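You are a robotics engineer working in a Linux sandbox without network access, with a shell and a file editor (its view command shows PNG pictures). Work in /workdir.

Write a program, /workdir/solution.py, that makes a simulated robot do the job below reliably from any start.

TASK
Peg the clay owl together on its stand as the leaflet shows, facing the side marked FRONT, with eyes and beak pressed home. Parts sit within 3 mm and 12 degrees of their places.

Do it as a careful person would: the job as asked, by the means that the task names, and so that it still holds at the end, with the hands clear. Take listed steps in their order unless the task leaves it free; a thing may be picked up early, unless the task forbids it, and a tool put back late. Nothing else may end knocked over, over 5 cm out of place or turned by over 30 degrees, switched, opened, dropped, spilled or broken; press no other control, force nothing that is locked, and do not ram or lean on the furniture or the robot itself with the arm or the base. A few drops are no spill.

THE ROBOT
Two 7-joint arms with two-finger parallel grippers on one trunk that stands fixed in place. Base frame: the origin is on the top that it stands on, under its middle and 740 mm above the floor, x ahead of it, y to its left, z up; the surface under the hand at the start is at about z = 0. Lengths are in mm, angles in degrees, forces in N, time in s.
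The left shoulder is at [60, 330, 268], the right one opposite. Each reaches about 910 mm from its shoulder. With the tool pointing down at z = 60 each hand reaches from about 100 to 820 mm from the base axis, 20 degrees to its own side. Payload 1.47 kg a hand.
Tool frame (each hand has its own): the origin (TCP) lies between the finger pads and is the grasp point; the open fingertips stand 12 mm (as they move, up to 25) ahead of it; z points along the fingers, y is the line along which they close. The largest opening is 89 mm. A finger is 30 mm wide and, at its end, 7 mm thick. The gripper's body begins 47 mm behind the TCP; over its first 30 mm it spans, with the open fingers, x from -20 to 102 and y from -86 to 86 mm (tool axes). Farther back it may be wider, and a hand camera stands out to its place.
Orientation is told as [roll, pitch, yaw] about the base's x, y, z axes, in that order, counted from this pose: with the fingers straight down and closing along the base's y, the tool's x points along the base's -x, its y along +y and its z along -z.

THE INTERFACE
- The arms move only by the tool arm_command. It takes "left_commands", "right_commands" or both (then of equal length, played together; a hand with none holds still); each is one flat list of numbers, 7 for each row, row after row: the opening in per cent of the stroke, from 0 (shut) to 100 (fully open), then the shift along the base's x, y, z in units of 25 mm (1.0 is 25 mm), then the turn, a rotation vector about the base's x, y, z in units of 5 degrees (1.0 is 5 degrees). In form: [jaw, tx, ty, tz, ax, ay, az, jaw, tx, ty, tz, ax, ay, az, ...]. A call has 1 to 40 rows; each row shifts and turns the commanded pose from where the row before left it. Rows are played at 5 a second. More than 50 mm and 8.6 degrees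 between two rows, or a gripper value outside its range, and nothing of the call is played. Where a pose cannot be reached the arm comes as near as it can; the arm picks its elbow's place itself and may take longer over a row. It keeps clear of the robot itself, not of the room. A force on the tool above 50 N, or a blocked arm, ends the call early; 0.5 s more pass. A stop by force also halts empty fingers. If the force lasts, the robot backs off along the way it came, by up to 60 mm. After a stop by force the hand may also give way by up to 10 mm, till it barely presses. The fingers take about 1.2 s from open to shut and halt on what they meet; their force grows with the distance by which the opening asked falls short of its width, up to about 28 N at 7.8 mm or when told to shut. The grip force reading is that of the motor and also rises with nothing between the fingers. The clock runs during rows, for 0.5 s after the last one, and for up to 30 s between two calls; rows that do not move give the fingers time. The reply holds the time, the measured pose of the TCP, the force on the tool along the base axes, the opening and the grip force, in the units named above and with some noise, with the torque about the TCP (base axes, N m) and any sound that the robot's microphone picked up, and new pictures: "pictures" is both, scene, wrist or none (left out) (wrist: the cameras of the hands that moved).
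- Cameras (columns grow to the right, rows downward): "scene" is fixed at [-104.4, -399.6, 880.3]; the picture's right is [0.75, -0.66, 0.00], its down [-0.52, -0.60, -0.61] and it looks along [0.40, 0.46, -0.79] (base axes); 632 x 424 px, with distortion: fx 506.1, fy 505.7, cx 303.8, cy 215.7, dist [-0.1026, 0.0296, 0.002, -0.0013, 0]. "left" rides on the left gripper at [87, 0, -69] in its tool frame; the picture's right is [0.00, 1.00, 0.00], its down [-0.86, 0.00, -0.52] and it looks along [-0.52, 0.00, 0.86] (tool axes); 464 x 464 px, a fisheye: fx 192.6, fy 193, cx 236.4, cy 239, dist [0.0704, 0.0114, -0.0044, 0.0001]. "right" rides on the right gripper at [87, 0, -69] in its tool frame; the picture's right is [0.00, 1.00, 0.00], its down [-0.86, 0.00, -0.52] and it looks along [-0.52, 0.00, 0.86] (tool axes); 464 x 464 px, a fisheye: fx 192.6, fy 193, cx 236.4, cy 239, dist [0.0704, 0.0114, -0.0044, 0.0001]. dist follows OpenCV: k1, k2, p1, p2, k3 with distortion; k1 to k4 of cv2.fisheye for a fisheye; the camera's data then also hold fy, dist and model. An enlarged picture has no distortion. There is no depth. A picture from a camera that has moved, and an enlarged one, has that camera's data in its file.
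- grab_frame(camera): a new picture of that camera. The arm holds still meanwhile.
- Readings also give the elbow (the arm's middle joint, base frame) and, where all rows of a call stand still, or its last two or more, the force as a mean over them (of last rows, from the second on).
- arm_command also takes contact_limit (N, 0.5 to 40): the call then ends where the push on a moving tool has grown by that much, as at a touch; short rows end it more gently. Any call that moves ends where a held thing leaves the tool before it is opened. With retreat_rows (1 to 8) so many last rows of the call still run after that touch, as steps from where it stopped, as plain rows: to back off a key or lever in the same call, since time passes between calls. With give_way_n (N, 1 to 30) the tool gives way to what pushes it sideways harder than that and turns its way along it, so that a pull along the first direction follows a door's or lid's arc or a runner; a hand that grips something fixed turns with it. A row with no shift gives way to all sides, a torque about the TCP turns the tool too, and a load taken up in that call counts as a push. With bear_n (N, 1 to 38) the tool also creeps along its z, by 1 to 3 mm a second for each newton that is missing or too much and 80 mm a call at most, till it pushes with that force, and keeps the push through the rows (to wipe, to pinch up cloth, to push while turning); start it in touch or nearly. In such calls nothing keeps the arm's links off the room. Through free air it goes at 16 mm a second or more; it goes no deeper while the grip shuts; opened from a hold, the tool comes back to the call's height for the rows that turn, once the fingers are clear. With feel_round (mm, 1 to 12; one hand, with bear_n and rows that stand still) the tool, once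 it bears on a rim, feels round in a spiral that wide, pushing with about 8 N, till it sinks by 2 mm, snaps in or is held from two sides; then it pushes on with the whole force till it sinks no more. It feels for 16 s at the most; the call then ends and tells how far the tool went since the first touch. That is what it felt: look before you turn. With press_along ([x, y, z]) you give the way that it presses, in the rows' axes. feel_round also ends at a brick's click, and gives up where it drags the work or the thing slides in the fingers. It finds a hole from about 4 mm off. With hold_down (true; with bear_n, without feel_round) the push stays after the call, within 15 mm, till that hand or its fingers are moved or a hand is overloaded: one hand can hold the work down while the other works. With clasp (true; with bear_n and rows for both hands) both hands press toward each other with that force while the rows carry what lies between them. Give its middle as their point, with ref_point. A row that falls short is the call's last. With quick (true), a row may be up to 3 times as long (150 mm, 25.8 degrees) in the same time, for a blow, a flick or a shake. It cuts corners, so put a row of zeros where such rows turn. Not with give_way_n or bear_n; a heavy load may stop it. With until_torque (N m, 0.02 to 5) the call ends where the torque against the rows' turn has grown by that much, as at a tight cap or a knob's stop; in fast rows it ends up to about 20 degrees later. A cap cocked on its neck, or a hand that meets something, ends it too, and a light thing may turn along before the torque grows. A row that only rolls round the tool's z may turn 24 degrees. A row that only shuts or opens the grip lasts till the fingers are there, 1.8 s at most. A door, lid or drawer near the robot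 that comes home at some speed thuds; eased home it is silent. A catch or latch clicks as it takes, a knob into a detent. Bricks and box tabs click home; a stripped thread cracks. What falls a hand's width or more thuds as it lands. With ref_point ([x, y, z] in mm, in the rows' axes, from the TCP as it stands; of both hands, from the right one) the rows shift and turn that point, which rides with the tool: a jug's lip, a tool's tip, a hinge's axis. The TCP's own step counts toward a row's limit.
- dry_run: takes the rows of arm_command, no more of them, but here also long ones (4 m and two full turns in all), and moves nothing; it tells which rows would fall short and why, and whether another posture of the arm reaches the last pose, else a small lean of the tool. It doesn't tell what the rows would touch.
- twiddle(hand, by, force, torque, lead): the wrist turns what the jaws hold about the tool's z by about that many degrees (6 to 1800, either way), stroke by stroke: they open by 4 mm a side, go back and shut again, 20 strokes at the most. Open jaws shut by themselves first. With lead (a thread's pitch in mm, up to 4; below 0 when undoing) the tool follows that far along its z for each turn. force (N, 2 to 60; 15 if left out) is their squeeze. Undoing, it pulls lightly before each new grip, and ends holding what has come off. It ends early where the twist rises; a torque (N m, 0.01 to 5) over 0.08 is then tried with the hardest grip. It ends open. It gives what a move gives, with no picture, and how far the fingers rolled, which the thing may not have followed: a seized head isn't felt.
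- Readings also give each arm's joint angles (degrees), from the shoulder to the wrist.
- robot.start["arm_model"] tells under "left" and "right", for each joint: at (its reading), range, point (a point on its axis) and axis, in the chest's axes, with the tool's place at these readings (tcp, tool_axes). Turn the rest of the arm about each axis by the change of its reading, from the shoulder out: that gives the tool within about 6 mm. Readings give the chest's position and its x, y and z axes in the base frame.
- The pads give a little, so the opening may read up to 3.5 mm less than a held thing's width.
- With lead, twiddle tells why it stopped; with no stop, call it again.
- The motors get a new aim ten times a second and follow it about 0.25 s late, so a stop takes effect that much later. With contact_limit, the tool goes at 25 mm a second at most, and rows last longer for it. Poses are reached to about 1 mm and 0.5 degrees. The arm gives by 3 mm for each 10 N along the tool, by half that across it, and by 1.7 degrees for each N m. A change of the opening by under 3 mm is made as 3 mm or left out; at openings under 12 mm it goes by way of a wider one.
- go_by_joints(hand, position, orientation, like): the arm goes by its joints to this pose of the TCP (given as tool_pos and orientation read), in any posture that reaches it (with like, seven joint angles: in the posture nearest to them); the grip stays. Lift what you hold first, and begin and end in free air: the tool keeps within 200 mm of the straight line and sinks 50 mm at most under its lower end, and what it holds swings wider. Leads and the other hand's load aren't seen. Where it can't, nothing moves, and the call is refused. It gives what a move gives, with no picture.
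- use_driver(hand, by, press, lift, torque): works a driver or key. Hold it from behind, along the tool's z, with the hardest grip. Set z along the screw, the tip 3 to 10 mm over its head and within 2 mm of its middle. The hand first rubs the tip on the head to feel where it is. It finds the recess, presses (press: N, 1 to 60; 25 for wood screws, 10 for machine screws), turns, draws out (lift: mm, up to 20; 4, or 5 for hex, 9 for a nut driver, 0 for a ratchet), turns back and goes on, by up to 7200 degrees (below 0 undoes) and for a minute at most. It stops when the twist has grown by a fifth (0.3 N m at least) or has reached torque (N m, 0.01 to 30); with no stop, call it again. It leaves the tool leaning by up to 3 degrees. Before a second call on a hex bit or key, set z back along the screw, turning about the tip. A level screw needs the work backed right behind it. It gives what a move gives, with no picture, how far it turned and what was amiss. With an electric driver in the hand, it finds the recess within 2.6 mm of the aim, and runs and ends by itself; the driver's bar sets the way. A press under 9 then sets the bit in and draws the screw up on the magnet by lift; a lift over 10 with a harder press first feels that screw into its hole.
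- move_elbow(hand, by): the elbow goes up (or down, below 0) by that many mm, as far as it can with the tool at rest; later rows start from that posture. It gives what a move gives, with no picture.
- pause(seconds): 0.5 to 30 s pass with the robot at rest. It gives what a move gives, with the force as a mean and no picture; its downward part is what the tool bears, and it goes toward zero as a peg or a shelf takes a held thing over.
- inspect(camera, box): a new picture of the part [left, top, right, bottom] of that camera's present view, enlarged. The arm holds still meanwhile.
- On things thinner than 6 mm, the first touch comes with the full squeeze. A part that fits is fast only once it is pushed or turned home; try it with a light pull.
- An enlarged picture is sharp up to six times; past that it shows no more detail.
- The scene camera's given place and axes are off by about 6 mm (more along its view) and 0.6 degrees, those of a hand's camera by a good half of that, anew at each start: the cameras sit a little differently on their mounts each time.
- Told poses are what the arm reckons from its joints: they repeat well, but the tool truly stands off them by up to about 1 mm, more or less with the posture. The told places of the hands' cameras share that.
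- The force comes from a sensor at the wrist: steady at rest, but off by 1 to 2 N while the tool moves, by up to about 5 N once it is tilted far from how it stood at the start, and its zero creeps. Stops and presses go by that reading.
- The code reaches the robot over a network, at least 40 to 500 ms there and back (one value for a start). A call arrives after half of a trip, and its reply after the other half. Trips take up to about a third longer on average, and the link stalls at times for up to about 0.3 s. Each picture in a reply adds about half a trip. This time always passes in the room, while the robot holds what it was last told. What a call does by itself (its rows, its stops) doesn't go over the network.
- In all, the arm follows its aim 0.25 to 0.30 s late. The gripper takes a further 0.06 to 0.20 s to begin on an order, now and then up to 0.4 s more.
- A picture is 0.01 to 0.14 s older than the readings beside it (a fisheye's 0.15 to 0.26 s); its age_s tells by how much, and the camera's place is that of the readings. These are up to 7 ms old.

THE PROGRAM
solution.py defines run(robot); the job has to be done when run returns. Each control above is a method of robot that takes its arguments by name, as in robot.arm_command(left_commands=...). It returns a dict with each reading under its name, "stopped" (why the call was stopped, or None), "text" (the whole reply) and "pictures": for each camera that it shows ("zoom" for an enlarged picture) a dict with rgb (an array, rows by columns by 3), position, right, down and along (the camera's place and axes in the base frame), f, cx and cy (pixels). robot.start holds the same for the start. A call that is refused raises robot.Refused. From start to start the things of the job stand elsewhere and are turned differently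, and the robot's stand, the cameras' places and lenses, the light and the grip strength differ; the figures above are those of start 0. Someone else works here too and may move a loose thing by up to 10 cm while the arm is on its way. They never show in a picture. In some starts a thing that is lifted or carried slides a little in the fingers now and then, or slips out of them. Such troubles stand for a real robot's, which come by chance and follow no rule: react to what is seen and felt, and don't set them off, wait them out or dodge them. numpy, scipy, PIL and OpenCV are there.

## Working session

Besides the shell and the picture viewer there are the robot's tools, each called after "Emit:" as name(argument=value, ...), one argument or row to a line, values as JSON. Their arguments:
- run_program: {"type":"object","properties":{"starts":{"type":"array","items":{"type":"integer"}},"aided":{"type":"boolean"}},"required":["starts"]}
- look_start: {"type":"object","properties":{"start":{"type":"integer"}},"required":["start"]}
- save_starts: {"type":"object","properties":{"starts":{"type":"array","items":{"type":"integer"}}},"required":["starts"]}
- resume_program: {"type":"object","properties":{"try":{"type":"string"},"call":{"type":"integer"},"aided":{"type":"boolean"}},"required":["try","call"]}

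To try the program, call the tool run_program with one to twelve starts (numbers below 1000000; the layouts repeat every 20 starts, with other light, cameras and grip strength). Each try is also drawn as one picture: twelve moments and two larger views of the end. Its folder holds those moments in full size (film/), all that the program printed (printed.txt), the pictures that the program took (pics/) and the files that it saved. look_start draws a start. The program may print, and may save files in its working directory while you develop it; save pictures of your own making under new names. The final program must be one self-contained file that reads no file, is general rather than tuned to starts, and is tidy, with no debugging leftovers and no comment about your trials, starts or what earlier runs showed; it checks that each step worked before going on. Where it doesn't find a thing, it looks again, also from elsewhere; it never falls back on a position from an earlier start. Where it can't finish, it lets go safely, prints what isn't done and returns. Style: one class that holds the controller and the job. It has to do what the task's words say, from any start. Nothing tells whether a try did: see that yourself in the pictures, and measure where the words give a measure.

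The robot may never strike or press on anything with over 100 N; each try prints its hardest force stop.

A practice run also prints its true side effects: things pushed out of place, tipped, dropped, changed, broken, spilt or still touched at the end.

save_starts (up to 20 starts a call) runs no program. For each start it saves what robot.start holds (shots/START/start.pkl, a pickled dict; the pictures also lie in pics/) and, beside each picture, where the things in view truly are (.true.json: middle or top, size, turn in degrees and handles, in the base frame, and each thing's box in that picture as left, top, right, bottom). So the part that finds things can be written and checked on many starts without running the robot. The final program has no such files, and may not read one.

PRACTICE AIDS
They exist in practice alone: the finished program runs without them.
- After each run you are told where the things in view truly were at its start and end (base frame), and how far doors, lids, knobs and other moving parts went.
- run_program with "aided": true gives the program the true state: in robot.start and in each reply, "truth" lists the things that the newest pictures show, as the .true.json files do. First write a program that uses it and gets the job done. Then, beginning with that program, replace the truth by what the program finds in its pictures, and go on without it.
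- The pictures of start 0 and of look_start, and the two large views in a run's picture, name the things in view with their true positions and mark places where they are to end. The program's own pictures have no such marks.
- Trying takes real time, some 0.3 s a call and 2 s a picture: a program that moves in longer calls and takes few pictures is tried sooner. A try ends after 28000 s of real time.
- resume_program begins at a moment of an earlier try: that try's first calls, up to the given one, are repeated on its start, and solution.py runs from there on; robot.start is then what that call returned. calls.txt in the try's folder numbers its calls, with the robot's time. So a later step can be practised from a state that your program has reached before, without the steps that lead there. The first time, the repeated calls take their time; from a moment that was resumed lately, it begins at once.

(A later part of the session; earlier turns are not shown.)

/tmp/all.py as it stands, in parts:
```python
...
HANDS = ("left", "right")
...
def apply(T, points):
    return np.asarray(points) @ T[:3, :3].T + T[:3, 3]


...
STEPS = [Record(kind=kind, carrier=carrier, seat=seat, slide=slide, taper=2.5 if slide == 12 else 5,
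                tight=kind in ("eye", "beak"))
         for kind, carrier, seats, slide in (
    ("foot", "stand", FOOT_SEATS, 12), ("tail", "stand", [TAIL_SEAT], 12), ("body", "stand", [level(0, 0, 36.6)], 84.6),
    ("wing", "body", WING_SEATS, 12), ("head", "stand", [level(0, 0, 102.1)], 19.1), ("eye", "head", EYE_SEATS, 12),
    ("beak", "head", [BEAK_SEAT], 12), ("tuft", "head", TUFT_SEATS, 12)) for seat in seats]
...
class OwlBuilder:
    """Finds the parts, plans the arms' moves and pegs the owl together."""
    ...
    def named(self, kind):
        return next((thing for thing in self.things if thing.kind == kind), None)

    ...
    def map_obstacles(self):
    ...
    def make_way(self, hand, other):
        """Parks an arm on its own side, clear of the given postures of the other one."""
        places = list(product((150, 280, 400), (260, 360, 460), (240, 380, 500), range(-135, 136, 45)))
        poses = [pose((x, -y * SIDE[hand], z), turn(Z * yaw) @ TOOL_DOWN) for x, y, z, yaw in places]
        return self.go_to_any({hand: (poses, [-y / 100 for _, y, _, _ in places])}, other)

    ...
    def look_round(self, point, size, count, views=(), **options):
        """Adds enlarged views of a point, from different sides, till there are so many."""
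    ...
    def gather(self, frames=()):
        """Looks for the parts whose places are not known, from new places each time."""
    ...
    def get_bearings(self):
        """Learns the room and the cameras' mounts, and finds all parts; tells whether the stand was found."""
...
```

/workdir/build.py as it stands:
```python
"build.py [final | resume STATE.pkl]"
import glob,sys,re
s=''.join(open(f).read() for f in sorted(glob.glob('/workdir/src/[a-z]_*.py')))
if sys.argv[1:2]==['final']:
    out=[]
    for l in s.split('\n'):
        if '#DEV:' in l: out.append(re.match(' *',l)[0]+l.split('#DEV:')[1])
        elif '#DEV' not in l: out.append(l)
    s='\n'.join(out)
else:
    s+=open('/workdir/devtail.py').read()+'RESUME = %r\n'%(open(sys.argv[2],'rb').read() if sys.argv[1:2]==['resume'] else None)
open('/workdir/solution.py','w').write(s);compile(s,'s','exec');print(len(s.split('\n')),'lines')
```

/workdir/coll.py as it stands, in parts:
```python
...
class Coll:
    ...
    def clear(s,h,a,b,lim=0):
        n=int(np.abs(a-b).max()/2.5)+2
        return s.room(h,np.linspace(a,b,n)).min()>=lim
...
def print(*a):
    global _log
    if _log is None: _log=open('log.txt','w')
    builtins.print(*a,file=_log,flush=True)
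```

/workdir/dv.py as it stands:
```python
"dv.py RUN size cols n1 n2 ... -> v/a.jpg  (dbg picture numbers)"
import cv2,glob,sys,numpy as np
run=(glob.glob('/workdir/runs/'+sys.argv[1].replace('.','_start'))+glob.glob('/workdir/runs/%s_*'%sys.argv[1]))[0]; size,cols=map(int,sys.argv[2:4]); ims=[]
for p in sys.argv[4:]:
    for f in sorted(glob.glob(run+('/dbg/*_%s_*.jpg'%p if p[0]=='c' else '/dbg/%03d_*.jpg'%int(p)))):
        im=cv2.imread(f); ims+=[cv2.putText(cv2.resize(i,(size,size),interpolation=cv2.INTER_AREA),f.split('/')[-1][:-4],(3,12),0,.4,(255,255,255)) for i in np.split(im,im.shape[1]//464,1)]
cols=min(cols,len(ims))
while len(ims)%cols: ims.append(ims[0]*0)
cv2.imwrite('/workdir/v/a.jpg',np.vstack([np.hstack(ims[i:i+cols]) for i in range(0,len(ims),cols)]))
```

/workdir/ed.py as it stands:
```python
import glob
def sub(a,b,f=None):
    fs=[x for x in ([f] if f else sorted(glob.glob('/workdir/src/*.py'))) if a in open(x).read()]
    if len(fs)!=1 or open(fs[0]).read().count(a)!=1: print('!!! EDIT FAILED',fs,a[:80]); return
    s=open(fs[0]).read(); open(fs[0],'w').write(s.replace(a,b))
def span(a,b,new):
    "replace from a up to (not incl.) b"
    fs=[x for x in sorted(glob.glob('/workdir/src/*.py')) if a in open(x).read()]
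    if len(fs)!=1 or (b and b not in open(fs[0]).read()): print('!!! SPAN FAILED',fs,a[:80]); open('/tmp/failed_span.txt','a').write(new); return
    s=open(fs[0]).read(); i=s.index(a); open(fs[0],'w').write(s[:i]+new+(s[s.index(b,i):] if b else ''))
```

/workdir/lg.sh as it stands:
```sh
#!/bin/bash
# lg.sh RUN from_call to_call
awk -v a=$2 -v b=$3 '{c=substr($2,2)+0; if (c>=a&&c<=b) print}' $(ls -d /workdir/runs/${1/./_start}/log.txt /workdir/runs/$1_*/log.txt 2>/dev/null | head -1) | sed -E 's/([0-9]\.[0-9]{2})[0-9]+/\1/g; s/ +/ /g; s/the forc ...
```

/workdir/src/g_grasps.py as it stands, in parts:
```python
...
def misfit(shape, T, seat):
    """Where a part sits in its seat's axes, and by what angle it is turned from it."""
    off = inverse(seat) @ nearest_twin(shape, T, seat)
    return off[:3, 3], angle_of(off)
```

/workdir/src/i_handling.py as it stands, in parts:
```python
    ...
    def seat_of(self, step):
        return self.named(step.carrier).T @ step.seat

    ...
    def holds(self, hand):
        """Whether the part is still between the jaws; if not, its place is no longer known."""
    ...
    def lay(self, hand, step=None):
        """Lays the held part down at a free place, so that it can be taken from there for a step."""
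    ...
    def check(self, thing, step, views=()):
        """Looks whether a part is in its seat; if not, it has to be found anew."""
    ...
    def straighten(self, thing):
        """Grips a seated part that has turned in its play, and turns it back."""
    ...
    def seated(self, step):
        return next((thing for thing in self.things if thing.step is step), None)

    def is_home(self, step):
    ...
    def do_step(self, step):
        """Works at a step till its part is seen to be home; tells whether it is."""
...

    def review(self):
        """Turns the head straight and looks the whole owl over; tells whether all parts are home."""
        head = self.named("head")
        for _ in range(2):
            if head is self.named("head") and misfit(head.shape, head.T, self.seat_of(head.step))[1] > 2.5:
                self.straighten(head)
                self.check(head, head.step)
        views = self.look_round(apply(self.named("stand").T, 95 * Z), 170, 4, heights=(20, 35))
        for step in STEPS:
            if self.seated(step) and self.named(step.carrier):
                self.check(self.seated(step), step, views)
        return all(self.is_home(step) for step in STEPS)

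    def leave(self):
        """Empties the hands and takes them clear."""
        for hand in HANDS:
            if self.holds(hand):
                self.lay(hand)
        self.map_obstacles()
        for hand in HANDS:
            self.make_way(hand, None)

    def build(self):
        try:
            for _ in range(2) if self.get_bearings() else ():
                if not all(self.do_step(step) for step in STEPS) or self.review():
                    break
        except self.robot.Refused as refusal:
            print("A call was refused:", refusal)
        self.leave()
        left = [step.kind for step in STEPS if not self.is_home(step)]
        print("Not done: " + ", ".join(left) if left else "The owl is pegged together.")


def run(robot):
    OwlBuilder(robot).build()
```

```bash
cd /workdir && cut -c1-900 o1; cat sim.py
```

```text
2 | foot l0/39 >2/0 (5s) | foot l0/1 F LAY l2/69 >5/30 (10s) | tail l0/2 P >0/0 (3s) | body l0/30 >0/30 (2s) | wing l0/5 >2/70 (3s) | wing r0/7 >0/39 (3s) | head r0/0 >0/0 (1s) | eye r1/37 >0/89 (9s) | eye r1/40 >0/88 (4s) | beak l0/40 >1/50 (3s) | tuft r1/5 P >0/0 (4s) | tuft l2/5 P >0/0 (3s) calls 289 rows 2502
0 | foot r2/29 >2/9 (6s) | foot r0/1 F LAY r1/29 >2/9 (13s) | tail l0/2 P >0/0 (4s) | body r0/30 >0/30 (2s) | wing l0/5 >0/60 (4s) | wing l1/5 >1/69 (3s) | head r0/10 >0/10 (2s) | eye r0/30 >0/63 (9s) | eye r0/30 >2/74 (2s) | beak r0/30 >8/59 (2s) | tuft l1/5 P >0/0 (8s) | tuft l6/65 P >2/19 (13s) calls 277 rows 2324
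3 | foot r2/29 >4/10 (7s) | foot r0/1 F LAY r2/29 >3/9 (25s) | tail r1/2 P >0/0 (4s) | body l0/30 >0/29 (2s) | wing r0/15 >1/50 (6s) | wing l6/0 F LAY l0/5 >1/59 (9s) | head r0/0 >0/0 (2s) | eye l1/50 >1/50 (8s) | eye NOSTAGE r4/40 NOSTAGE r2/50 r3/40 >1/69 (19s) | beak r0/40 >1/49 (3s) | tuft l1/5 P >0/1 (6s) | tuft l1/5 P >0/1 (5s) calls 311 rows 2500
11 | foot r0/39 >2/0 (6s) | foot r0/1 F LAY r0/39 >6/0 (8s) | tail r0/2 P >0/0 (3s) | body l0/30 >0/30 (1s) | wing r0/2 P >0/10 (24s) | wing NOSTAGE l8/57 NOSTAGE l14/57 NOSTAGE l20/57 r11/30 F LAY r0/5 >0/60 (33s) | head r0/10 >0/10 (1s) | eye l1/50 >0/48 (6s) | eye r0/40 >0/71 (7s) | beak l0/40 >2/50 (3s) | tuft r2/5 P >0/0 (8s) | tuft l2/15 P >0/1 (15s) calls 327 rows 2727
import os;os.environ['OPENBLAS_NUM_THREADS']='1'
"offline planner test with truth"
import warnings;warnings.simplefilter('ignore')
import glob,sys,json,pickle,time
_s=''.join(open(f).read() for f in sorted(glob.glob('/workdir/src/[a-z]_*.py')));open('/tmp/all.py','w').write(_s);exec(compile(_s,'/tmp/all.py','exec'))
np.set_printoptions(precision=2,suppress=True,linewidth=200,legacy='1.25')
def LOG(*a):
    if os.environ.get('V'): print(*a)
def SHOW(*a): pass
def truth(n):
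    T={}
    for c in('scene','left','right'):
        for t in json.load(open(f'shots/{n}/pics/000_{c}.true.json'))['things']: T[t['name'],tuple(t['centre'])]=t
    return list(T.values())
class Fake:
    class Refused(Exception): pass
    def __init__(s,n): s.start=pickle.load(open(f'shots/{n}/start.pkl','rb')); s.r=dict(s.start,stopped=None); s.n=0
    def arm_command(s,**k):
        s.r=dict(s.r,text='');s.n+=1
        for hand in HANDS:
            if hand+'_commands' in k:
                T=tool_pose(s.r,hand);W=[]
                for r in np.reshape(k[hand+'_commands'],(-1,7)):
                    assert norm(r[1:4])<=2 and norm(r[4:])*5<=8.6
                    T=pose(T[:3,3]+r[1:4]*25,turn(r[4:]*5)@T[:3,:3]);W.append(T);s.rows+=1
                s.r[hand+'_joint angles']=follow(hand,s.r[hand+'_joint angles'],W)[-1,0];s.r[hand+'_tool_pos']=T[:3,3];s.r[hand+'_orientation']=orientation_of(T);s.r[hand+'_width']=r[0]*.888 if r[0] else s.shut(hand)
        return s.r
    rows=0
    def pause(s,seconds): return s.r
    def dry_run(s,**k): return dict(text="")
def world(n):
    b=OwlBuilder(Fake(n)); tr=truth(n)
    st=np.array([t for t in tr if 'tall' in t['name']][0]['centre'][:2])-[63,200]
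    b.edges=np.array([st+[-430,-600],st+[388,600]])
    import builtins
    g=globals(); old=g['table_edges']; g['table_edges']=lambda f:(b.edges,(False,True)); ff=b.find_fixtures; b.find_fixtures=lambda f:None; b.find_room([]); g['table_edges']=old
    b.things=[new_thing('stand',level(*st,0))]
    for t in tr:
        k=t['name'].replace('owl ','').replace('ear ','').replace('peg ',''); s=SHAPES[k]; y,ti=t['yaw'],t['tilt']
        R={'wing':turn(Z*(y+90))@(turn(-X*ti) if ti<85 else turn(Y*ti)),'head':turn(Z*(y+90)),'body':turn(Z*(y+90))}.get(k,turn(Z*(y+(0 if s.grips else 90)))@turn(X*ti))
        T=pose(t['centre']-R@s.middle,R); lo=lowest(s,T)
        if lo<2: T=shifted(T,-Z*lo)
        elif k in('eye','beak'): T[2,3]=22
        b.things.append(new_thing(k,T))
    return b
def tryall(b,tag,steps=STEPS):
    out=[]
    def shut(hand):
        if b.held[hand]: return b.width(hand)
        w=0
        for t in b.things:
            if t.shape.grips:
                x,y,z=apply(inverse(b.tool(hand))@t.T,t.shape.skin).T
                y=y[(abs(x)<15.2)&(z<fingertip(b.width(hand)-10))&(z>-30)&(abs(y)<b.width(hand)/2)]
                if len(y): w=max(w,np.ptp(y))
        return w
    b.robot.shut=shut
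    rng=np.random.default_rng(int(os.environ.get('S',0)))
    def refit(t,views,doubt,carrier=None):
        for h in HANDS:
            if b.held[h] is t and not carrier:
                t.T=nudged(t.T,np.r_[b.tool(h)[:3,:3]@rng.normal(0,[.5,.15,.5]),rng.normal(0,.8 if t.shape.reach<25 else .4,3)]); t.grip=inverse(b.tool(h))@t.T
        return True
    if not os.environ.get('AIM'): b.aim=lambda *a,**k:'left'
    b.refit=refit; b.frame=lambda h:None; b.zoom=lambda h,*a:b.camera(h); b.unmoved=lambda h:True; b.gather=lambda *a:None; b.forget=lambda t:(out.append('F'),b.place(t,shifted(t.T,-Z*lowest(t.shape,t.T)*(lowest(t.shape,t.T)<9 or b.layings>0))))
    def check(t,step,views=()): t.T=b.seat_of(step); t.step=step; t.snapped=True
    b.check=check
    def wrap(name,f):
        g=getattr(b,name)
        def w(*a,**k):
            r=g(*a,**k); o=f(r,*a)
            if o: out.append(o)
            return r
        setattr(b,name,w)
    tl=lambda a:'%.0f/%d'%(a.cost,angle_between(a.way[0][:3,2],-Z))
    wrap('take',lambda r,h,t,a:h[0]+tl(a)); wrap('insert',lambda r,h,s,a:'>'+tl(a)); wrap('pass_over',lambda r,*a:'P'); wrap('lay',lambda r,*a:'LAY')
    wrap('stage',lambda r,*a:not r and 'NOSTAGE'); wrap('offer',lambda r,*a:not r and 'NOOFFER'); wrap('plan',lambda r,t,s:not r and 'NONE' not in out[-1] and 'NONE@%s'%middle_of(t).round())
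    wrap('aim',lambda r,*a:not r and 'noaim')
    for step in steps:
        t0=time.time(); out.append('| '+step.kind)
        cand=[t for t in b.things if t.kind==step.kind and t.step is None]
        if not cand: out.append('absent');continue
        if not b.do_step(step):
            out.append('FAILED'); b.held={h:None for h in HANDS}; cand[0].step=step
        b.seated(step).T=b.seat_of(step); out.append('(%.0fs)'%(time.time()-t0))
    print(tag,' '.join(out),'calls',b.robot.n,'rows',b.robot.rows,flush=True)
if __name__=='__main__':
    for n in map(int,sys.argv[1:]): tryall(world(n),n)
```

```bash
cd /workdir && cat > e1.py <<'E'
from ed import *
span('''    def review(self''',None,'''    def review(self):
        """Turns the head straight and looks the whole owl over; tells whether all parts are home."""
        neck = next(step for step in STEPS if step.kind == "head")
        for _ in range(2):
            head = self.seated(neck)
            if head and misfit(head.shape, head.T, self.seat_of(neck))[1] > 2.5:
                self.straighten(head)
                self.check(head, neck)
        views = self.look_round(apply(self.named("stand").T, 95 * Z), 170, 4, heights=(20, 35))
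        for step in STEPS:
            if self.seated(step) and self.named(step.carrier):
                self.check(self.seated(step), step, views)
        self.gather()
        return all(self.is_home(step) for step in STEPS)

    def assemble(self):
        for _ in range(3) if self.get_bearings() else ():
            if all(self.do_step(step) for step in STEPS) and self.review():
                break

    def leave(self):
        """Empties the hands and takes them clear."""
        for hand in HANDS:
            if self.holds(hand):
                self.lay(hand)
        self.map_obstacles()
        for hand in HANDS:
            self.make_way(hand, None)

    def build(self):
        for phase in (self.assemble, self.leave):
            try:
                phase()
            except self.robot.Refused as refusal:
                print("A call was refused:", refusal)
        left = [step.kind for step in STEPS if not self.is_home(step)]
        print("Not done: " + ", ".join(left) if left else "The owl is pegged together.")


def run(robot):
    OwlBuilder(robot).build()
''')
E
PYTHONPATH=. python3 e1.py; cat devtail.py | head -90; python3 build.py
```

```text
# ---- dev
import time, pickle, traceback, builtins, os
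np.set_printoptions(precision=2, suppress=True, linewidth=250, legacy='1.25')
_t0 = time.time(); _f = None; _n = [0]; _B = [None]; _calls = [0]
def LOG(*a):
    global _f
    if _f is None: _f = open('log.txt', 'w')
    builtins.print('%4d c%d' % (time.time() - _t0, _calls[0]), *a, file=_f, flush=True)
def SHOW(name, views, things):
    if not views: return
    os.makedirs('dbg', exist_ok=True); ims = []
    for v in views:
        im = np.clip(v.rgb * 1.1, 0, 255).astype(np.uint8)
        for t in things:
            P, N, C = outline(t.shape, t.T, v, v.robot + as_solids(o for o in things if o is not t))
            for u, c in zip(project(v, apply(t.T, P)), C):
                cv2.circle(im, tuple(np.round(u).astype(int)), 1, (255, 0, 0) if c == 'dark' else (0, 255, 255), -1)
        ims.append(cv2.resize(im, (464, 464)))
    _n[0] += 1; f = 'dbg/%03d_c%d_%s' % (_n[0], _calls[0], name.replace(' ', ''))
    cv2.imwrite(f + '.jpg', np.hstack(ims)[..., ::-1])
    pickle.dump(dict(views=[dict(rgb=cv2.imencode('.png', np.clip(v.rgb * .7, 0, 255).round().astype(np.uint8))[1], T=v.T, lens=v.lens, hand=v.hand, slack=v.slack, reply=v.reply) for v in views],
                     things=[(t.kind, t.T) for t in things], known=[(t.kind, t.T) for t in _B[0].things]), open(f + '.pkl', 'wb'))
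class Spy:
    def __init__(s, robot): s.r = robot; s.start = robot.start; s.Refused = robot.Refused; s.t = {}; s.go = []
    def __getattr__(s, name):
        def call(**k):
            t = time.time()
            r = getattr(s.r, name)(**k); _calls[0] += 1
            a = s.t.setdefault(name, [0, 0]); a[0] += 1; a[1] = round(a[1] + time.time() - t, 1)
            for key in r:
                if 'sound' in key or 'heard' in key: LOG('SOUND', key, repr(r[key]))
            return r
        return call
_view_of = OwlBuilder.view_of
def _v(self, c, p):
    v = _view_of(self, c, p); v.reply = {k: x for k, x in self.reply.items() if k not in ('pictures', 'truth', 'text')}; return v
OwlBuilder.view_of = _v
def _state(b):
    return dict(things=[(t.kind, t.T, None if t.step is None else [s is t.step for s in STEPS].index(True), t.agreement) for t in b.things],
                reply={k: x for k, x in b.reply.items() if k not in ('pictures', 'truth')},
                **{k: getattr(b, k) for k in ('jaws', 'walls', 'wall_solids', 'edges', 'gains', 'lenses', 'told_mounts', 'mounts')})
def _restore(b, st):
    for k, v in st.items(): setattr(b, k, v)
    b.things = []
    for kind, T, step, ag in st['things']:
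        t = new_thing(kind, T); t.step = None if step is None else STEPS[step]; t.agreement = ag; t.snapped = True; b.things.append(t)
_do_step = OwlBuilder.do_step
def _d(self, step):
    k = [s is step for s in STEPS].index(True)
    if self.is_home(step): return True
    LOG('==== STEP', k, step.kind, 'clock', self.reply['clock']); pickle.dump(_state(self), open('state%d.pkl' % k, 'wb'))
    return _do_step(self, step)
OwlBuilder.do_step = _d
def run(robot):
    spy = Spy(robot)
    try:
        if RESUME:
            st = pickle.loads(RESUME); now = robot.start
            pic = dict(rgb=np.tile(np.uint8([70, 100, 80]), (9, 9, 1)), position=[0, 0, 0], right=X, down=Y, along=Z, f=1, cx=0, cy=0)
            spy.start = dict(st['reply'], pictures={h: pic for h in HANDS})
            b = _B[0] = OwlBuilder(spy); _restore(b, st); b.get_bearings = lambda: True; b.note(spy.pause(seconds=0.5))
        else: b = _B[0] = OwlBuilder(spy)
        b.build()
    except Exception:
        LOG(traceback.format_exc()); print(traceback.format_exc()[-600:])
    LOG('END', spy.t, 'clock', _B[0].reply['clock']); pickle.dump(_state(_B[0]), open('state_end.pkl', 'wb'))
2361 lines
```

Emit:
run_program(
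  starts=[1,6,7,8,9,12,13],
  aided=true,
)

```text
start 1: the program ran to its end; ended at 1322 s after 615 calls; force stops 0; side effects: none; picture: runs/017_start1/film.png
truly, at the start (base frame, mm): owl body middle [398.0, 326.0, 33.0], turned -21.0 degrees; owl head middle [288.0, 205.0, 20.0], turned -102.0 degrees; ear tuft middle [437.0, 120.0, 6.0], turned 174.0 degrees; owl foot middle [470.0, 54.0, 8.0], turned -116.0 degrees; owl wing middle [498.0, 135.0, 6.0], turned 109.0 degrees; ear tuft middle [150.0, 13.0, 6.0], turned -8.0 degrees; owl foot middle [244.0, -2.0, 8.0], turned 114.0 degrees; owl wing middle [102.0, 33.0, 6.0], turned -80.0 degrees; owl tail middle [215.0, -181.0, 6.0], turned -37.0 degrees; owl eye middle [308.0, -246.0, 21.0], turned -88.0 degrees; owl eye middle [447.0, -431.0, 11.0], turned -73.0 degrees; owl beak middle [355.0, -244.0, 26.0], turned -88.0 degrees; tall peg block middle [423.0, 200.0, 27.0], turned -90.0 degrees; low peg block middle [329.0, -220.0, 11.0], turned -88.0 degrees; owl leaflet middle [629.0, 0.0, 133.0], turned -90.0 degrees
truly, at the end (base frame, mm): owl body middle [360.0, 0.0, 69.0], turned -90.0 degrees; owl head middle [363.0, 0.0, 122.0], turned -88.0 degrees; ear tuft middle [361.0, -14.0, 146.0], turned -88.0 degrees; owl foot middle [322.0, 17.0, 37.0], turned -110.0 degrees; owl wing middle [361.0, 24.0, 73.0], turned 90.0 degrees; ear tuft middle [360.0, 13.0, 146.0], turned 92.0 degrees; owl foot middle [322.0, -17.0, 37.0], turned -70.0 degrees; owl wing middle [360.0, -23.0, 73.0], turned -90.0 degrees; owl tail middle [394.0, 0.0, 46.0], turned 90.0 degrees; owl eye middle [342.0, 11.0, 126.0], turned -88.0 degrees; owl eye middle [342.0, -12.0, 126.0], turned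 -88.0 degrees; owl beak middle [338.0, -1.0, 111.0], turned 92.0 degrees; low peg block middle [329.0, -220.0, 11.0], turned -88.0 degrees; tall peg block middle [423.0, 200.0, 27.0], turned -90.0 degrees
The owl is pegged together.

start 6: the program ran to its end; ended at 1071 s after 480 calls; force stops 0; side effects: none; picture: runs/017_start6/film.png
truly, at the start (base frame, mm): owl body middle [229.0, 139.0, 33.0], turned -178.0 degrees; owl head middle [264.0, 231.0, 20.0], turned -81.0 degrees; ear tuft middle [479.0, 35.0, 6.0], turned 59.0 degrees; owl foot middle [311.0, 174.0, 8.0], turned 110.0 degrees; owl wing middle [418.0, 416.0, 6.0], turned -114.0 degrees; ear tuft middle [509.0, -254.0, 6.0], turned -50.0 degrees; owl foot middle [203.0, -127.0, 8.0], turned 124.0 degrees; owl wing middle [284.0, 374.0, 6.0], turned -139.0 degrees; owl tail middle [200.0, -27.0, 6.0], turned 125.0 degrees; owl eye middle [325.0, -228.0, 21.0], turned -95.0 degrees; owl eye middle [428.0, -341.0, 11.0], turned 148.0 degrees; owl beak middle [372.0, -232.0, 26.0], turned -95.0 degrees; tall peg block middle [423.0, 250.0, 27.0], turned -90.0 degrees; low peg block middle [349.0, -205.0, 11.0], turned -95.0 degrees; owl leaflet middle [615.0, -1.0, 133.0], turned -89.0 degrees
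truly, at the end (base frame, mm): owl body middle [360.0, 50.0, 69.0], turned -91.0 degrees; owl head middle [363.0, 50.0, 122.0], turned -90.0 degrees; ear tuft middle [479.0, 35.0, 6.0], turned 59.0 degrees; owl foot middle [323.0, 33.0, 37.0], turned -70.0 degrees; owl wing middle [361.0, 73.0, 73.0], turned 89.0 degrees; ear tuft middle [509.0, -254.0, 6.0], turned -50.0 degrees; owl foot middle [323.0, 67.0, 37.0], turned -111.0 degrees; owl wing middle [359.0, 26.0, 73.0], turned -93.0 degrees; owl eye middle [325.0, -228.0, 21.0], turned -95.0 degrees; owl eye middle [342.0, 61.0, 126.0], turned 90.0 degrees; owl beak middle [372.0, -232.0, 26.0], turned -95.0 degrees
Not done: eye, beak, tuft, tuft

start 7: the program ran to its end; ended at 1607 s after 633 calls; force stops 0; side effects: none; picture: runs/017_start7/film.png
truly, at the start (base frame, mm): owl body middle [212.0, 156.0, 33.0], turned -12.0 degrees; owl head middle [189.0, 326.0, 20.0], turned -83.0 degrees; ear tuft middle [282.0, -43.0, 6.0], turned -123.0 degrees; owl foot middle [492.0, -137.0, 8.0], turned 31.0 degrees; owl wing middle [439.0, 143.0, 6.0], turned 16.0 degrees; ear tuft middle [473.0, 42.0, 6.0], turned 131.0 degrees; owl foot middle [409.0, 169.0, 12.0], turned 76.0 degrees; owl wing middle [425.0, 362.0, 6.0], turned -51.0 degrees; owl tail middle [216.0, 75.0, 6.0], turned 10.0 degrees; owl eye middle [325.0, -224.0, 21.0], turned -76.0 degrees; owl eye middle [319.0, -371.0, 11.0], turned -125.0 degrees; owl beak middle [371.0, -212.0, 26.0], turned -76.0 degrees; low peg block middle [341.0, -194.0, 11.0], turned -76.0 degrees; tall peg block middle [423.0, 250.0, 27.0], turned -90.0 degrees; owl leaflet middle [625.0, 35.0, 133.0], turned -92.0 degrees
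truly, at the end (base frame, mm): owl body middle [360.0, 50.0, 69.0], turned -90.0 degrees; owl head middle [362.0, 50.0, 122.0], turned -84.0 degrees; ear tuft middle [362.0, 36.0, 146.0], turned 96.0 degrees; owl foot middle [323.0, 33.0, 37.0], turned -70.0 degrees; owl wing middle [360.0, 26.0, 73.0], turned -90.0 degrees; ear tuft middle [358.0, 63.0, 146.0], turned 95.0 degrees; owl foot middle [323.0, 67.0, 37.0], turned -110.0 degrees; owl wing middle [360.0, 74.0, 73.0], turned 90.0 degrees; owl tail middle [394.0, 50.0, 46.0], turned -90.0 degrees; owl eye middle [341.0, 60.0, 126.0], turned 96.0 degrees; owl eye middle [343.0, 36.0, 126.0], turned 96.0 degrees; owl beak middle [338.0, 48.0, 111.0], turned -84.0 degrees; low peg block middle [340.0, -195.0, 11.0], turned -76.0 degrees; tall peg block middle [423.0, 250.0, 27.0], turned -90.0 degrees
The owl is pegged together.

start 8: the program ran to its end; ended at 1375 s after 626 calls; force stops 0; side effects: none; picture: runs/017_start8/film.png
truly, at the start (base frame, mm): owl body middle [245.0, 190.0, 33.0], turned 179.0 degrees; owl head middle [231.0, 319.0, 20.0], turned -100.0 degrees; ear tuft middle [464.0, -59.0, 6.0], turned 92.0 degrees; owl foot middle [230.0, -12.0, 8.0], turned -159.0 degrees; owl wing middle [442.0, 11.0, 20.0], turned 38.0 degrees; ear tuft middle [343.0, -102.0, 6.0], turned -107.0 degrees; owl foot middle [162.0, 64.0, 8.0], turned -177.0 degrees; owl wing middle [207.0, 84.0, 6.0], turned 101.0 degrees; owl tail middle [444.0, -121.0, 6.0], turned 26.0 degrees; owl eye middle [217.0, -198.0, 21.0], turned -83.0 degrees; owl eye middle [173.0, -366.0, 11.0], turned 17.0 degrees; owl beak middle [264.0, -192.0, 26.0], turned -83.0 degrees; tall peg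 block middle [423.0, 250.0, 27.0], turned -90.0 degrees; owl leaflet middle [623.0, 76.0, 133.0], turned -92.0 degrees; low peg block middle [236.0, -170.0, 11.0], turned -83.0 degrees
truly, at the end (base frame, mm): owl body middle [360.0, 50.0, 69.0], turned -90.0 degrees; owl head middle [363.0, 50.0, 122.0], turned -90.0 degrees; ear tuft middle [361.0, 37.0, 146.0], turned 90.0 degrees; owl foot middle [322.0, 67.0, 37.0], turned -110.0 degrees; owl wing middle [360.0, 26.0, 73.0], turned -90.0 degrees; ear tuft middle [360.0, 64.0, 146.0], turned 90.0 degrees; owl foot middle [323.0, 33.0, 37.0], turned -70.0 degrees; owl wing middle [360.0, 73.0, 73.0], turned 90.0 degrees; owl tail middle [394.0, 50.0, 46.0], turned -90.0 degrees; owl eye middle [342.0, 62.0, 126.0], turned -90.0 degrees; owl eye middle [342.0, 38.0, 126.0], turned 90.0 degrees; owl beak middle [338.0, 50.0, 111.0], turned 90.0 degrees
The owl is pegged together.

start 9: the program ran to its end; ended at 1627 s after 637 calls; force stops 0; side effects: none; picture: runs/017_start9/film.png
truly, at the start (base frame, mm): owl body middle [223.0, 57.0, 33.0], turned -96.0 degrees; owl head middle [268.0, 372.0, 20.0], turned -69.0 degrees; ear tuft middle [482.0, 127.0, 6.0], turned 62.0 degrees; owl foot middle [238.0, -347.0, 8.0], turned -177.0 degrees; owl wing middle [211.0, 172.0, 6.0], turned -58.0 degrees; ear tuft middle [134.0, 14.0, 6.0], turned 170.0 degrees; owl foot middle [447.0, -123.0, 8.0], turned -13.0 degrees; owl wing middle [248.0, -42.0, 6.0], turned 145.0 degrees; owl tail middle [177.0, -103.0, 6.0], turned 94.0 degrees; owl eye middle [318.0, -225.0, 21.0], turned -90.0 degrees; owl eye middle [318.0, -275.0, 21.0], turned -90.0 degrees; owl beak middle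 [365.0, -225.0, 26.0], turned -90.0 degrees; owl leaflet middle [625.0, 60.0, 133.0], turned -90.0 degrees; low peg block middle [340.0, -200.0, 11.0], turned -90.0 degrees; tall peg block middle [423.0, 250.0, 27.0], turned -90.0 degrees
truly, at the end (base frame, mm): owl body middle [360.0, 50.0, 69.0], turned -91.0 degrees; owl head middle [362.0, 50.0, 122.0], turned -87.0 degrees; ear tuft middle [359.0, 64.0, 146.0], turned -87.0 degrees; owl foot middle [323.0, 33.0, 37.0], turned -70.0 degrees; owl wing middle [360.0, 26.0, 73.0], turned -91.0 degrees; ear tuft middle [361.0, 36.0, 146.0], turned 93.0 degrees; owl foot middle [323.0, 67.0, 37.0], turned -110.0 degrees; owl wing middle [361.0, 74.0, 73.0], turned 89.0 degrees; owl tail middle [394.0, 50.0, 46.0], turned 90.0 degrees; owl eye middle [341.0, 61.0, 126.0], turned 93.0 degrees; owl eye middle [342.0, 37.0, 126.0], turned 93.0 degrees; owl beak middle [337.0, 49.0, 111.0], turned 93.0 degrees; tall peg block middle [423.0, 250.0, 27.0], turned -90.0 degrees
The owl is pegged together.

start 12: the program ran to its end; ended at 1708 s after 704 calls; force stops 0; side effects: none; picture: runs/017_start12/film.png
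truly, at the start (base frame, mm): owl body middle [233.0, 240.0, 33.0], turned -155.0 degrees; owl head middle [339.0, 280.0, 20.0], turned -90.0 degrees; ear tuft middle [216.0, -157.0, 6.0], turned -137.0 degrees; owl foot middle [426.0, -17.0, 8.0], turned -179.0 degrees; owl wing middle [399.0, 420.0, 6.0], turned 10.0 degrees; ear tuft middle [333.0, -10.0, 6.0], turned 175.0 degrees; owl foot middle [230.0, 126.0, 8.0], turned -126.0 degrees; owl wing middle [469.0, 104.0, 8.0], turned 108.0 degrees; owl tail middle [442.0, -102.0, 6.0], turned 167.0 degrees; owl eye middle [312.0, -178.0, 21.0], turned -91.0 degrees; owl eye middle [311.0, -228.0, 21.0], turned -91.0 degrees; owl beak middle [359.0, -179.0, 26.0], turned -91.0 degrees; low peg block middle [335.0, -153.0, 11.0], turned -91.0 degrees; tall peg block middle [423.0, 300.0, 27.0], turned -90.0 degrees; owl leaflet middle [605.0, 177.0, 133.0], turned -94.0 degrees
truly, at the end (base frame, mm): owl body middle [360.0, 100.0, 69.0], turned -90.0 degrees; owl head middle [363.0, 100.0, 122.0], turned -85.0 degrees; ear tuft middle [361.0, 87.0, 146.0], turned -85.0 degrees; owl foot middle [323.0, 117.0, 37.0], turned -110.0 degrees; owl wing middle [360.0, 123.0, 73.0], turned 90.0 degrees; ear tuft middle [359.0, 113.0, 146.0], turned -85.0 degrees; owl foot middle [323.0, 83.0, 37.0], turned -70.0 degrees; owl wing middle [360.0, 76.0, 73.0], turned -90.0 degrees; owl tail middle [394.0, 100.0, 46.0], turned 90.0 degrees; owl eye middle [343.0, 87.0, 126.0], turned 95.0 degrees; owl eye middle [341.0, 110.0, 126.0], turned -85.0 degrees; owl beak middle [338.0, 98.0, 111.0], turned 95.0 degrees; low peg block middle [334.0, -154.0, 11.0], turned -91.0 degrees
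The owl is pegged together.

start 13: the program ran to its end; ended at 1401 s after 612 calls; force stops 0; side effects: none; picture: runs/017_start13/film.png
truly, at the start (base frame, mm): owl body middle [192.0, 62.0, 33.0], turned -82.0 degrees; owl head middle [291.0, 246.0, 20.0], turned -68.0 degrees; ear tuft middle [366.0, -97.0, 6.0], turned 13.0 degrees; owl foot middle [270.0, -333.0, 8.0], turned 107.0 degrees; owl wing middle [221.0, 220.0, 6.0], turned -172.0 degrees; ear tuft middle [252.0, 49.0, 6.0], turned 158.0 degrees; owl foot middle [460.0, 156.0, 8.0], turned -122.0 degrees; owl wing middle [584.0, 305.0, 6.0], turned -123.0 degrees; owl tail middle [498.0, -234.0, 6.0], turned 117.0 degrees; owl eye middle [261.0, -185.0, 21.0], turned -92.0 degrees; owl eye middle [377.0, -343.0, 11.0], turned 133.0 degrees; owl beak middle [308.0, -187.0, 26.0], turned -92.0 degrees; owl leaflet middle [608.0, 40.0, 133.0], turned -88.0 degrees; tall peg block middle [423.0, 250.0, 27.0], turned -90.0 degrees; low peg block middle [284.0, -161.0, 11.0], turned -92.0 degrees
truly, at the end (base frame, mm): owl body middle [360.0, 50.0, 69.0], turned -90.0 degrees; owl head middle [362.0, 50.0, 122.0], turned -84.0 degrees; ear tuft middle [362.0, 37.0, 146.0], turned -85.0 degrees; owl foot middle [322.0, 67.0, 37.0], turned -110.0 degrees; owl wing middle [360.0, 26.0, 73.0], turned -90.0 degrees; ear tuft middle [358.0, 63.0, 146.0], turned 96.0 degrees; owl foot middle [323.0, 33.0, 37.0], turned -70.0 degrees; owl wing middle [361.0, 73.0, 73.0], turned 89.0 degrees; owl tail middle [394.0, 50.0, 46.0], turned 90.0 degrees; owl eye middle [341.0, 60.0, 126.0], turned -84.0 degrees; owl eye middle [343.0, 36.0, 126.0], turned 96.0 degrees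; owl beak middle [338.0, 48.0, 111.0], turned -84.0 degrees; low peg block middle [284.0, -161.0, 11.0], turned -92.0 degrees
The owl is pegged together.
```

```bash
cd /workdir; python3 sm.py 017
```

```text
== 017_start1 
 c94 0 foot: R-direct6 fit0.54@c106 d3 o o p2 S0.1 
 c126 1 foot: L-lay19 d- lay@c139 forget-foot L-direct12 d5 o o p3 S-0.1 
 c190 2 tail: L-pass11 fit0.00@c197 forget-tail L-pass11 PASS d0 o o p0 S-0.1 
 c469 9 beak: L-direct10 fit0.60@c478 d1 fit0.64@c492 o o p2 h20 S0.2 
== 017_start6 
 c164 1 foot: R-lay19 d- lay@c176 forget-foot R-direct13 d3 o o p1 S0.1 
 c232 2 tail: L-pass10 PASS d0 QERR@c268 o o p-0 S-0.1 
 c353 5 wing: L-direct3 nr nr R-direct4 d3 o o p0 S0.2 
 c389 6 head: R-direct1 STOP@c401[and): the held thing left the tool; the commanded pose ] LOST@c402 forget-head forget-head R-direct1 d0 o nr nr o p-0 S0.2 
 c477 8 eye: 
 c477 8 eye: 
 c477 8 eye:
== 017_start7 
 c121 0 foot: L-pass16 nr QERR@c124 PASS fit0.56@c151 d2 o o p0 S0.1 
 c172 1 foot: R-lay19 d- lay@c183 forget-foot R-direct12 d5 o o p3 S0.1 
 c366 6 head: R-direct2 nr nr d0 o nr o p-0 S-0.3 
 c478 9 beak: L-direct11 fit0.52@c485 d4 o o p10 (1,0,-0) p1 h20 S-0.4 
 c515 10 tuft: L-pass12 PASS d0 QERR@c545 o o p-0 S0.1 
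 c564 11 tuft: L-pass16 PASS d0 o o p-0 S0.2 STRAIGHTEN@c615 S-0.6 STRAIGHTEN@c619 S-0.8 S-0.3 S-0.2 S-0.5 S-0.5 S-0.3 S0.2 S-0.5 S0.5 S0.5 S0.3 S0.2 S0.4
== 017_start8 
 c114 0 foot: R-direct6 d2 o o p10 (3,0,5) p1 S0.1 
 c342 6 head: L-direct2 nr nr R-direct2 d0 o o p-1 S-0.6 
 c422 8 eye: L-direct12 R-direct13 nr d3 o o p1 h20 S0.4 
 c476 9 beak: R-direct11 fit0.58@c483 d7 o QERR@c499 o p9 (0,0,0) p1 h20 S0.2 
 c513 10 tuft: L-pass14 nr nr nr nr L-pass14 nr nr nr nr R-pass14 PASS d0 o o p-0 S0.1 
== 017_start9 
 c135 1 foot: L-direct12 QERR@c140 d6 o o p3 S-0.2 
 c298 5 wing: L-direct3 nr nr R-direct4 d4 nr nr NOSTAGE@c320 d10 nr nr NOSTAGE@c321 d16 nr nr NOSTAGE@c322 d22 nr nr NOSTAGE@c323 PASS d1 o o p-0 S0.3 
 c484 9 beak: L-direct12 fit0.54@c491 d4 o o p1 h20 S0.0 
 c567 11 tuft: R-lay27 PASS d3 o o p1 S0.1 STRAIGHTEN@c618 S-0.3 STRAIGHTEN@c622 S-0.4 S-0.4 S-0.3 S-0.1 S-0.4 S0.3 S0.0 S-0.4 S0.5 S0.5 S0.2 S0.0 S0.2
== 017_start12 nr 
 c113 0 foot: R-direct13 d9 o o p10 (2,-0,4) p3 S0.1 
 c147 1 foot: R-lay19 d- lay@c158 forget-foot R-direct12 d2 o o p10 (1,-1,5) p1 S-0.4 
 c385 6 head: R-direct1 QERR@c388 d0 o o p-0 S0.1 
 c460 8 eye: L-direct8 nr d0 o o p1 h20 S0.0 
 c539 10 tuft: L-pass16 nr nr nr nr L-pass16 nr nr nr nr R-direct18 fit0.00@c548 forget-tuft nr L-pass16 PASS d0 o o p0 S0.3 
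 c634 11 tuft: L-pass16 PASS d0 o o p-0 S0.2 STRAIGHTEN@c686 S-0.2 STRAIGHTEN@c690 S-0.4 S-0.5 S-0.5 S-0.4 S-0.8 S0.3 S0.3 S-0.6 S0.5 S0.3 S0.1 S0.2 S0.2
== 017_start13 
 c130 1 foot: L-lay20 d- lay@c143 forget-foot L-direct12 d5 o o p3 S0.2 
 c545 11 tuft: L-pass17 PASS d0 o o p0 S0.1 STRAIGHTEN@c594 S-0.4 STRAIGHTEN@c598 S-0.3 S-0.2 S-0.2 S-0.4 S-0.5 S0.0 S0.2 S-0.4 S0.6 S0.4 S0.4 S0.1 S0.1
```

```bash
cd /workdir && ./lg.sh 017.6 430 480 200; grep -E "'eye'" runs/017_start6/log.txt | tr -s ' ' | cut -c1-150; ./lg.sh 017.13 590 604;  ./lg.sh 017.7 614 625
```

```text
1049 c433 refit head 2 [(0.94, 350), (0.9, 70)] [ 0.1 -0.06 0.1 ] 0.29
1049 c433 off [0.03 0.39 6.93] 0.26 gap 4.0
1056 c435 no route left 209 79
1059 c435 no route left 208 300
1067 c436 refit head 2 [(0.94, 357), (0.93, 59)] [-0.06 0.02 -0.12] 0.10
1068 c436 off [ 0.45 -0.13 -0.21] 0.29 gap 4.0
1073 c438 push 5 [ 0.11 0.44 -0.01] [-0.5 0.9 1.8] 55.8
1079 c443 refit head 2 [(0.97, 433), (0.93, 69)] [ 0.39 -0.45 0.1 ] 0.68
1079 c443 SEATED head [0.49 0.02 0.18] 0.37
1079 c443 ==== STEP 7 eye clock 973.2
1087 c443 PLAN eye left direct 7.3 [ 427.18 -341.42 11.06] tilts [40.0, 81.0] origin [-14.36 0. 25.57] 21
1104 c451 refit eye 1 [(1.0, 182)] [1.11 0.26 0.14] 0.25
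1106 c452 down [ 0.47 -0.15 0.02] [-0.1, 0.3, -0.9]
1107 c453 width 21.1 [0.0, 0.2, -0.3] 20.8
1111 c456 refit eye 1 [(0.93, 208)] [ 0.48 -0.24 0.12] 1.60
1111 c456 deliver left (0.5, array([ 0.75, 0.16, -0.64])) None
1133 c464 refit eye 2 [(0.84, 293), (0.9, 285)] [-0.56 -0.25 0.52] 1.52
1133 c464 off [-0.3 -0.63 6.44] 0.83 gap 1.6
1148 c469 refit eye 3 [(0.8, 377), (0.95, 485)] [-0. -0.01 0.23] 0.47
1148 c469 off [-0.76 0.41 -0.14] 0.69 gap 1.3
1154 c471 STOP stopped in row 9 (left hand): LIMIT
1154 c471 push 5 [-0.42 -0.21 0.91] [ 0. -1.5 1.9] 21.1
1157 c472 SOUND heard 'snap'
1157 c472 STOP stopped in row 8 (left hand): LIMIT
1157 c472 home 20 [0.9, -1.5, 1.3] 21.1
1161 c477 refit eye 2 [(0.99, 203), (0.94, 390)] [ 0.17 0.01 -0.06] 0.53
1161 c477 SEATED eye [-0.03 -0.07 0.35] 0.16
1161 c477 ==== STEP 8 eye clock 1045.8
1165 c477 ==== STEP 8 eye clock 1045.8
1168 c477 ==== STEP 8 eye clock 1045.8
1183 c480 END {'arm_command': [283, 852.5], 'inspect': [151, 128.5], 'grab_frame': [26, 21.9], 'dry_run': [20, 4.6]} clock 1071.2
 163 c79 examine [ 393.19 -225.49 16.6 ] grey 207 2 ('eye', 0.23, array([ 392.51, -240. , 18.82]), 96, 7.4)
 171 c81 examine [ 393.19 -225.49 16.6 ] grey 207 3 ('eye', 0.19, array([ 381.48, -217.33, 20.1 ]), 70, 10.6)
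 172 c81 examine [ 326.13 -231.06 25.92] grey 470 2 ('eye', 0.24, array([ 323.64, -230.18, 23.8 ]), 20, 13.1)
 179 c83 examine [ 326.13 -231.06 25.92] grey 470 3 ('eye', 0.23, array([ 323.13, -229.87, 23.45]), 17, 12.6)
 180 c83 examine [ 358.07 -277.12 26.02] grey 490 2 ('eye', 0.13, array([ 357.63, -277.32, 16.33]), 43, 7.7)
 185 c85 examine [ 358.07 -277.12 26.02] grey 490 3 ('eye', 0.17, array([ 349.81, -266.58, 21.91]), 110, 9.0)
 196 c90 examine [ 430.48 -344.69 14.66] grey 302 2 ('eye', 0.34, array([ 424.48, -339.3 , 23. ]), 152, 9.5)
 201 c92 examine [ 430.48 -344.69 14.66] grey 302 3 ('eye', 0.26, array([ 425. , -338.6 , 23.02]), 150, 9.5)
 201 c92 examine [ 308.86 -202.48 17.09] grey 197 2 ('eye', 0.22, array([ 311.8 , -197.12, 13.99]), 45, 5.6)
 211 c95 examine [ 308.86 -202.48 17.09] grey 197 3 ('eye', 0.15, array([ 304.76, -198.2 , 23.15]), 136, 9.4)
 212 c95 examine [ 316.25 -247.84 15.12] grey 200 2 ('eye', 0.24, array([ 299.79, -243.42, 19.33]), 115, 6.0)
 217 c97 examine [ 316.25 -247.84 15.12] grey 200 3 ('eye', 0.32, array([ 323.99, -229.27, 22.9 ]), 10, 11.8)
 227 c101 examine [ 316.25 -247.84 15.12] grey 200 5 ('eye', 0.34, array([ 324.6 , -228.58, 22.28]), 4, 11.2)
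 228 c101 examine [ 393.54 -182.74 19.82] grey 198 2 ('eye', 0.3, array([ 388.19, -182.77, 15.81]), 46, 7.5)
 233 c103 examine [ 393.54 -182.74 19.82] grey 198 3 ('eye', 0.22, array([ 387.84, -182.58, 16.29]), 51, 8.6)
 290 c130 examine [ 394.7 -235.59 12.83] grey 306 2 ('eye', 1.0, array([ 381.15, -242.62, 9.02]), 82, -1.2)
 290 c130 examine [ 394.7 -235.59 12.83] grey 306 2 ('eye', 0.24, array([ 381.79, -217.67, 16.15]), 52, 8.4)
 295 c132 examine [ 394.7 -235.59 12.83] grey 306 3 ('eye', 0.26, array([ 387.22, -218.59, 15.42]), 36, 6.0)
 299 c134 examine [ 430.72 -345.52 14.41] grey 238 2 ('eye', 0.91, array([ 427.18, -341.42, 10.92]), 0, -0.2)
1488 c594 refit tuft 2 [(1.0, 119), (0.94, 235)] [ 0.04 -0.27 -0.2 ] 0.49
1488 c594 SEATED tuft [ 0.19 -0.12 0.07] 0.96
1597 c594 STRAIGHTEN head None
1620 c598 refit head 2 [(0.95, 261), (0.97, 34)] [-0.1 0.13 -0.06] 0.29
1620 c598 SEATED head [-0.01 0.34 -0.38] 6.23
1723 c598 STRAIGHTEN head None
1745 c602 refit head 2 [(0.93, 257), (1.0, 34)] [-0.04 -0.07 0.12] 0.13
1745 c602 SEATED head [-0.15 0.15 -0.29] 6.23
1644 c615 refit tuft 2 [(1.0, 119), (0.91, 250)] [-0.19 -0.19 0.09] 0.67
1644 c615 SEATED tuft [-0.11 0.03 0.25] 0.86
1752 c615 STRAIGHTEN head None
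1775 c619 refit head 2 [(0.9, 261), (1.0, 22)] [-0.09 -0.05 -0.15] 0.49
1775 c619 SEATED head [ 0.09 0.49 -0.59] 6.29
1937 c619 STRAIGHTEN head None
1961 c623 refit head 2 [(0.92, 260), (0.98, 58)] [ 0.03 -0.26 0.24] 0.26
1961 c623 SEATED head [-0.07 0.48 -0.79] 6.18
```

```bash
cd /workdir && python3 dv.py 017.6 300 6 c83 c90 c101 c130; sed -n '/^def patches/,$p' src/f_finding.py; ./lg.sh 017.6 0 45 220 | grep -v examine
```

```text
def patches(view, known, grown, z=10.0):
    """The patches of clay colour in a view that none of the known things explains."""
    rgb = cv2.GaussianBlur(view.rgb, (0, 0), 0.8)
    shown = ~covered(view, view.robot, 5) if view.shown is None else view.shown
    red, blue, light = tints(rgb)
    out = []
    for name, colours in (("red", ("brown", "orange")), ("grey", ("grey",))):
        alike = as_solids(t for t in known if t.shape.colour in colours or t.kind == "leaflet")
        mask = (likeness(rgb, name) > 0.6) & shown & ~covered(view, alike, grown)
        if name == "grey":
            mask &= (red > -0.06) & (blue > -0.09)
        count, labels, stats, centres = cv2.connectedComponentsWithStats(
            cv2.morphologyEx(mask.astype(np.uint8), cv2.MORPH_OPEN, np.ones((2, 2), np.uint8)))
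        for i in np.flatnonzero(stats[1:, 4] >= 8) + 1:
            place = at_height(view, centres[i], z)[0]
            way = place - view.T[:3, 3]
            slant = unit(way) @ view.T[:3, 2]
            area = stats[i, 4] * (norm(way) / view.lens.K[0, 0]) ** 2 * slant ** 3
            if 45 < area < 12000:
                colour = name if name == "grey" else "orange" if np.median((red + blue)[labels == i]) < -0.12 else "brown"
                out.append(Record(place=place, area=area, colour=colour, eye=view.T[:3, 3], way=unit(way)))
    return out


def crossing(lines):
    """The point nearest to the lines of sight of some patches."""
    across = [np.eye(3) - np.outer(p.way, p.way) for p in lines]
    return np.linalg.solve(sum(across) + 1e-3 * np.eye(3),
                           sum(M @ p.eye for M, p in zip(across, lines)) + 1e-3 * lines[0].place)


def off_line(patch, point):
    return norm(np.cross(point - patch.eye, patch.way))


def resting(shape):
    """Attitudes in which a shape is likely to lie."""
    tilts = [turn(X * tilt) for tilt in shape.rests]
    return np.array([turn(Z * yaw) @ R for R in tilts for yaw in range(0, 360, 10)])


def recognise(kinds, views, known, middle, area, random, like=None):
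    """The part, of one of these kinds, that fits best what the views show about a point; it may be known to lie like a pose."""
    maps, best = {}, None
    for kind in kinds:
        shape = SHAPES[kind]
        if shape.colour not in maps:
            maps[shape.colour] = [edge_map(view, shape.colour, as_solids(known)) for view in views]
        attitudes = np.concatenate([resting(shape)] * 4 + [ATTITUDES])
        if like is not None:
            attitudes = Rotation.from_rotvec(random.normal(0, 0.45, (500, 3))).as_matrix() @ like[:3, :3]
        spread = max(1.0, np.sqrt(area) - shape.reach) / 2
        middles = middle + random.normal(0, 1, (len(attitudes), 3)) * [spread, spread, 1]
        for _, T in likely_poses(shape, views, maps[shape.colour], middles, attitudes):
            thing = new_thing(kind, T)
            adjust([thing], views, known, (2.5, 1.5, 1.0))
            if thing.agreement > 0.4:
                adjust([thing], views, known, (1.0, 0.6, 0.4))
            if lowest(shape, thing.T) > -2.5 and (best is None or thing.agreement > best.agreement):
                best = thing
            if best and best.agreement > 0.88:
                return best
    return best


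def breast_contrast(T, view):
    """How much paler the places of the body's dots are than the clay between them; None if they face away."""
    if unit(view.T[:3, 3] - apply(T, BREAST_DOTS[4])) @ -T[:3, 0] < 0.35:
        return None
    gaps = BREAST_DOTS[[1, 2, 4, 6, 7]]
    dots, clay = (sample(view.rgb, project(view, apply(T, p))[None])[0, :, 1] for p in (gaps, gaps + (0.8, 0, -6)))
    return np.median(dots / clay)
 56 c23 fixture stand [359.85 49.99 -0.1 ] [0.88, 0.57, 0.57, 0.57]
 58 c23 fingers 0.49 [359.93 49.9 -0.4 ]
 58 c23 mounts [(array([2.39, 0. , 2.93]), array([-0.12, -0.14, 0.34])), (array([ 1.45, -0.14, -1.93]), array([-0.02, 0.11, 0.18]))]
 70 c31 forget leaflet
 82 c35 fixture low block [ 348.15 -205.95 -0.03] [0.94]
 94 c39 fixture tall block [422.69 250.27 0.02] [0.92, 0.51]
 94 c39 spots [(array([205., -26., 3.]), 'brown', 459, 3), (array([313., 172., 5.]), 'orange', 299, 3), (array([421., 414., 2.]), 'brown', 957, 2), (array([287., 375., 8.]), 'brown', 1246, 2), (array([ 204., -129., 7.]),
```

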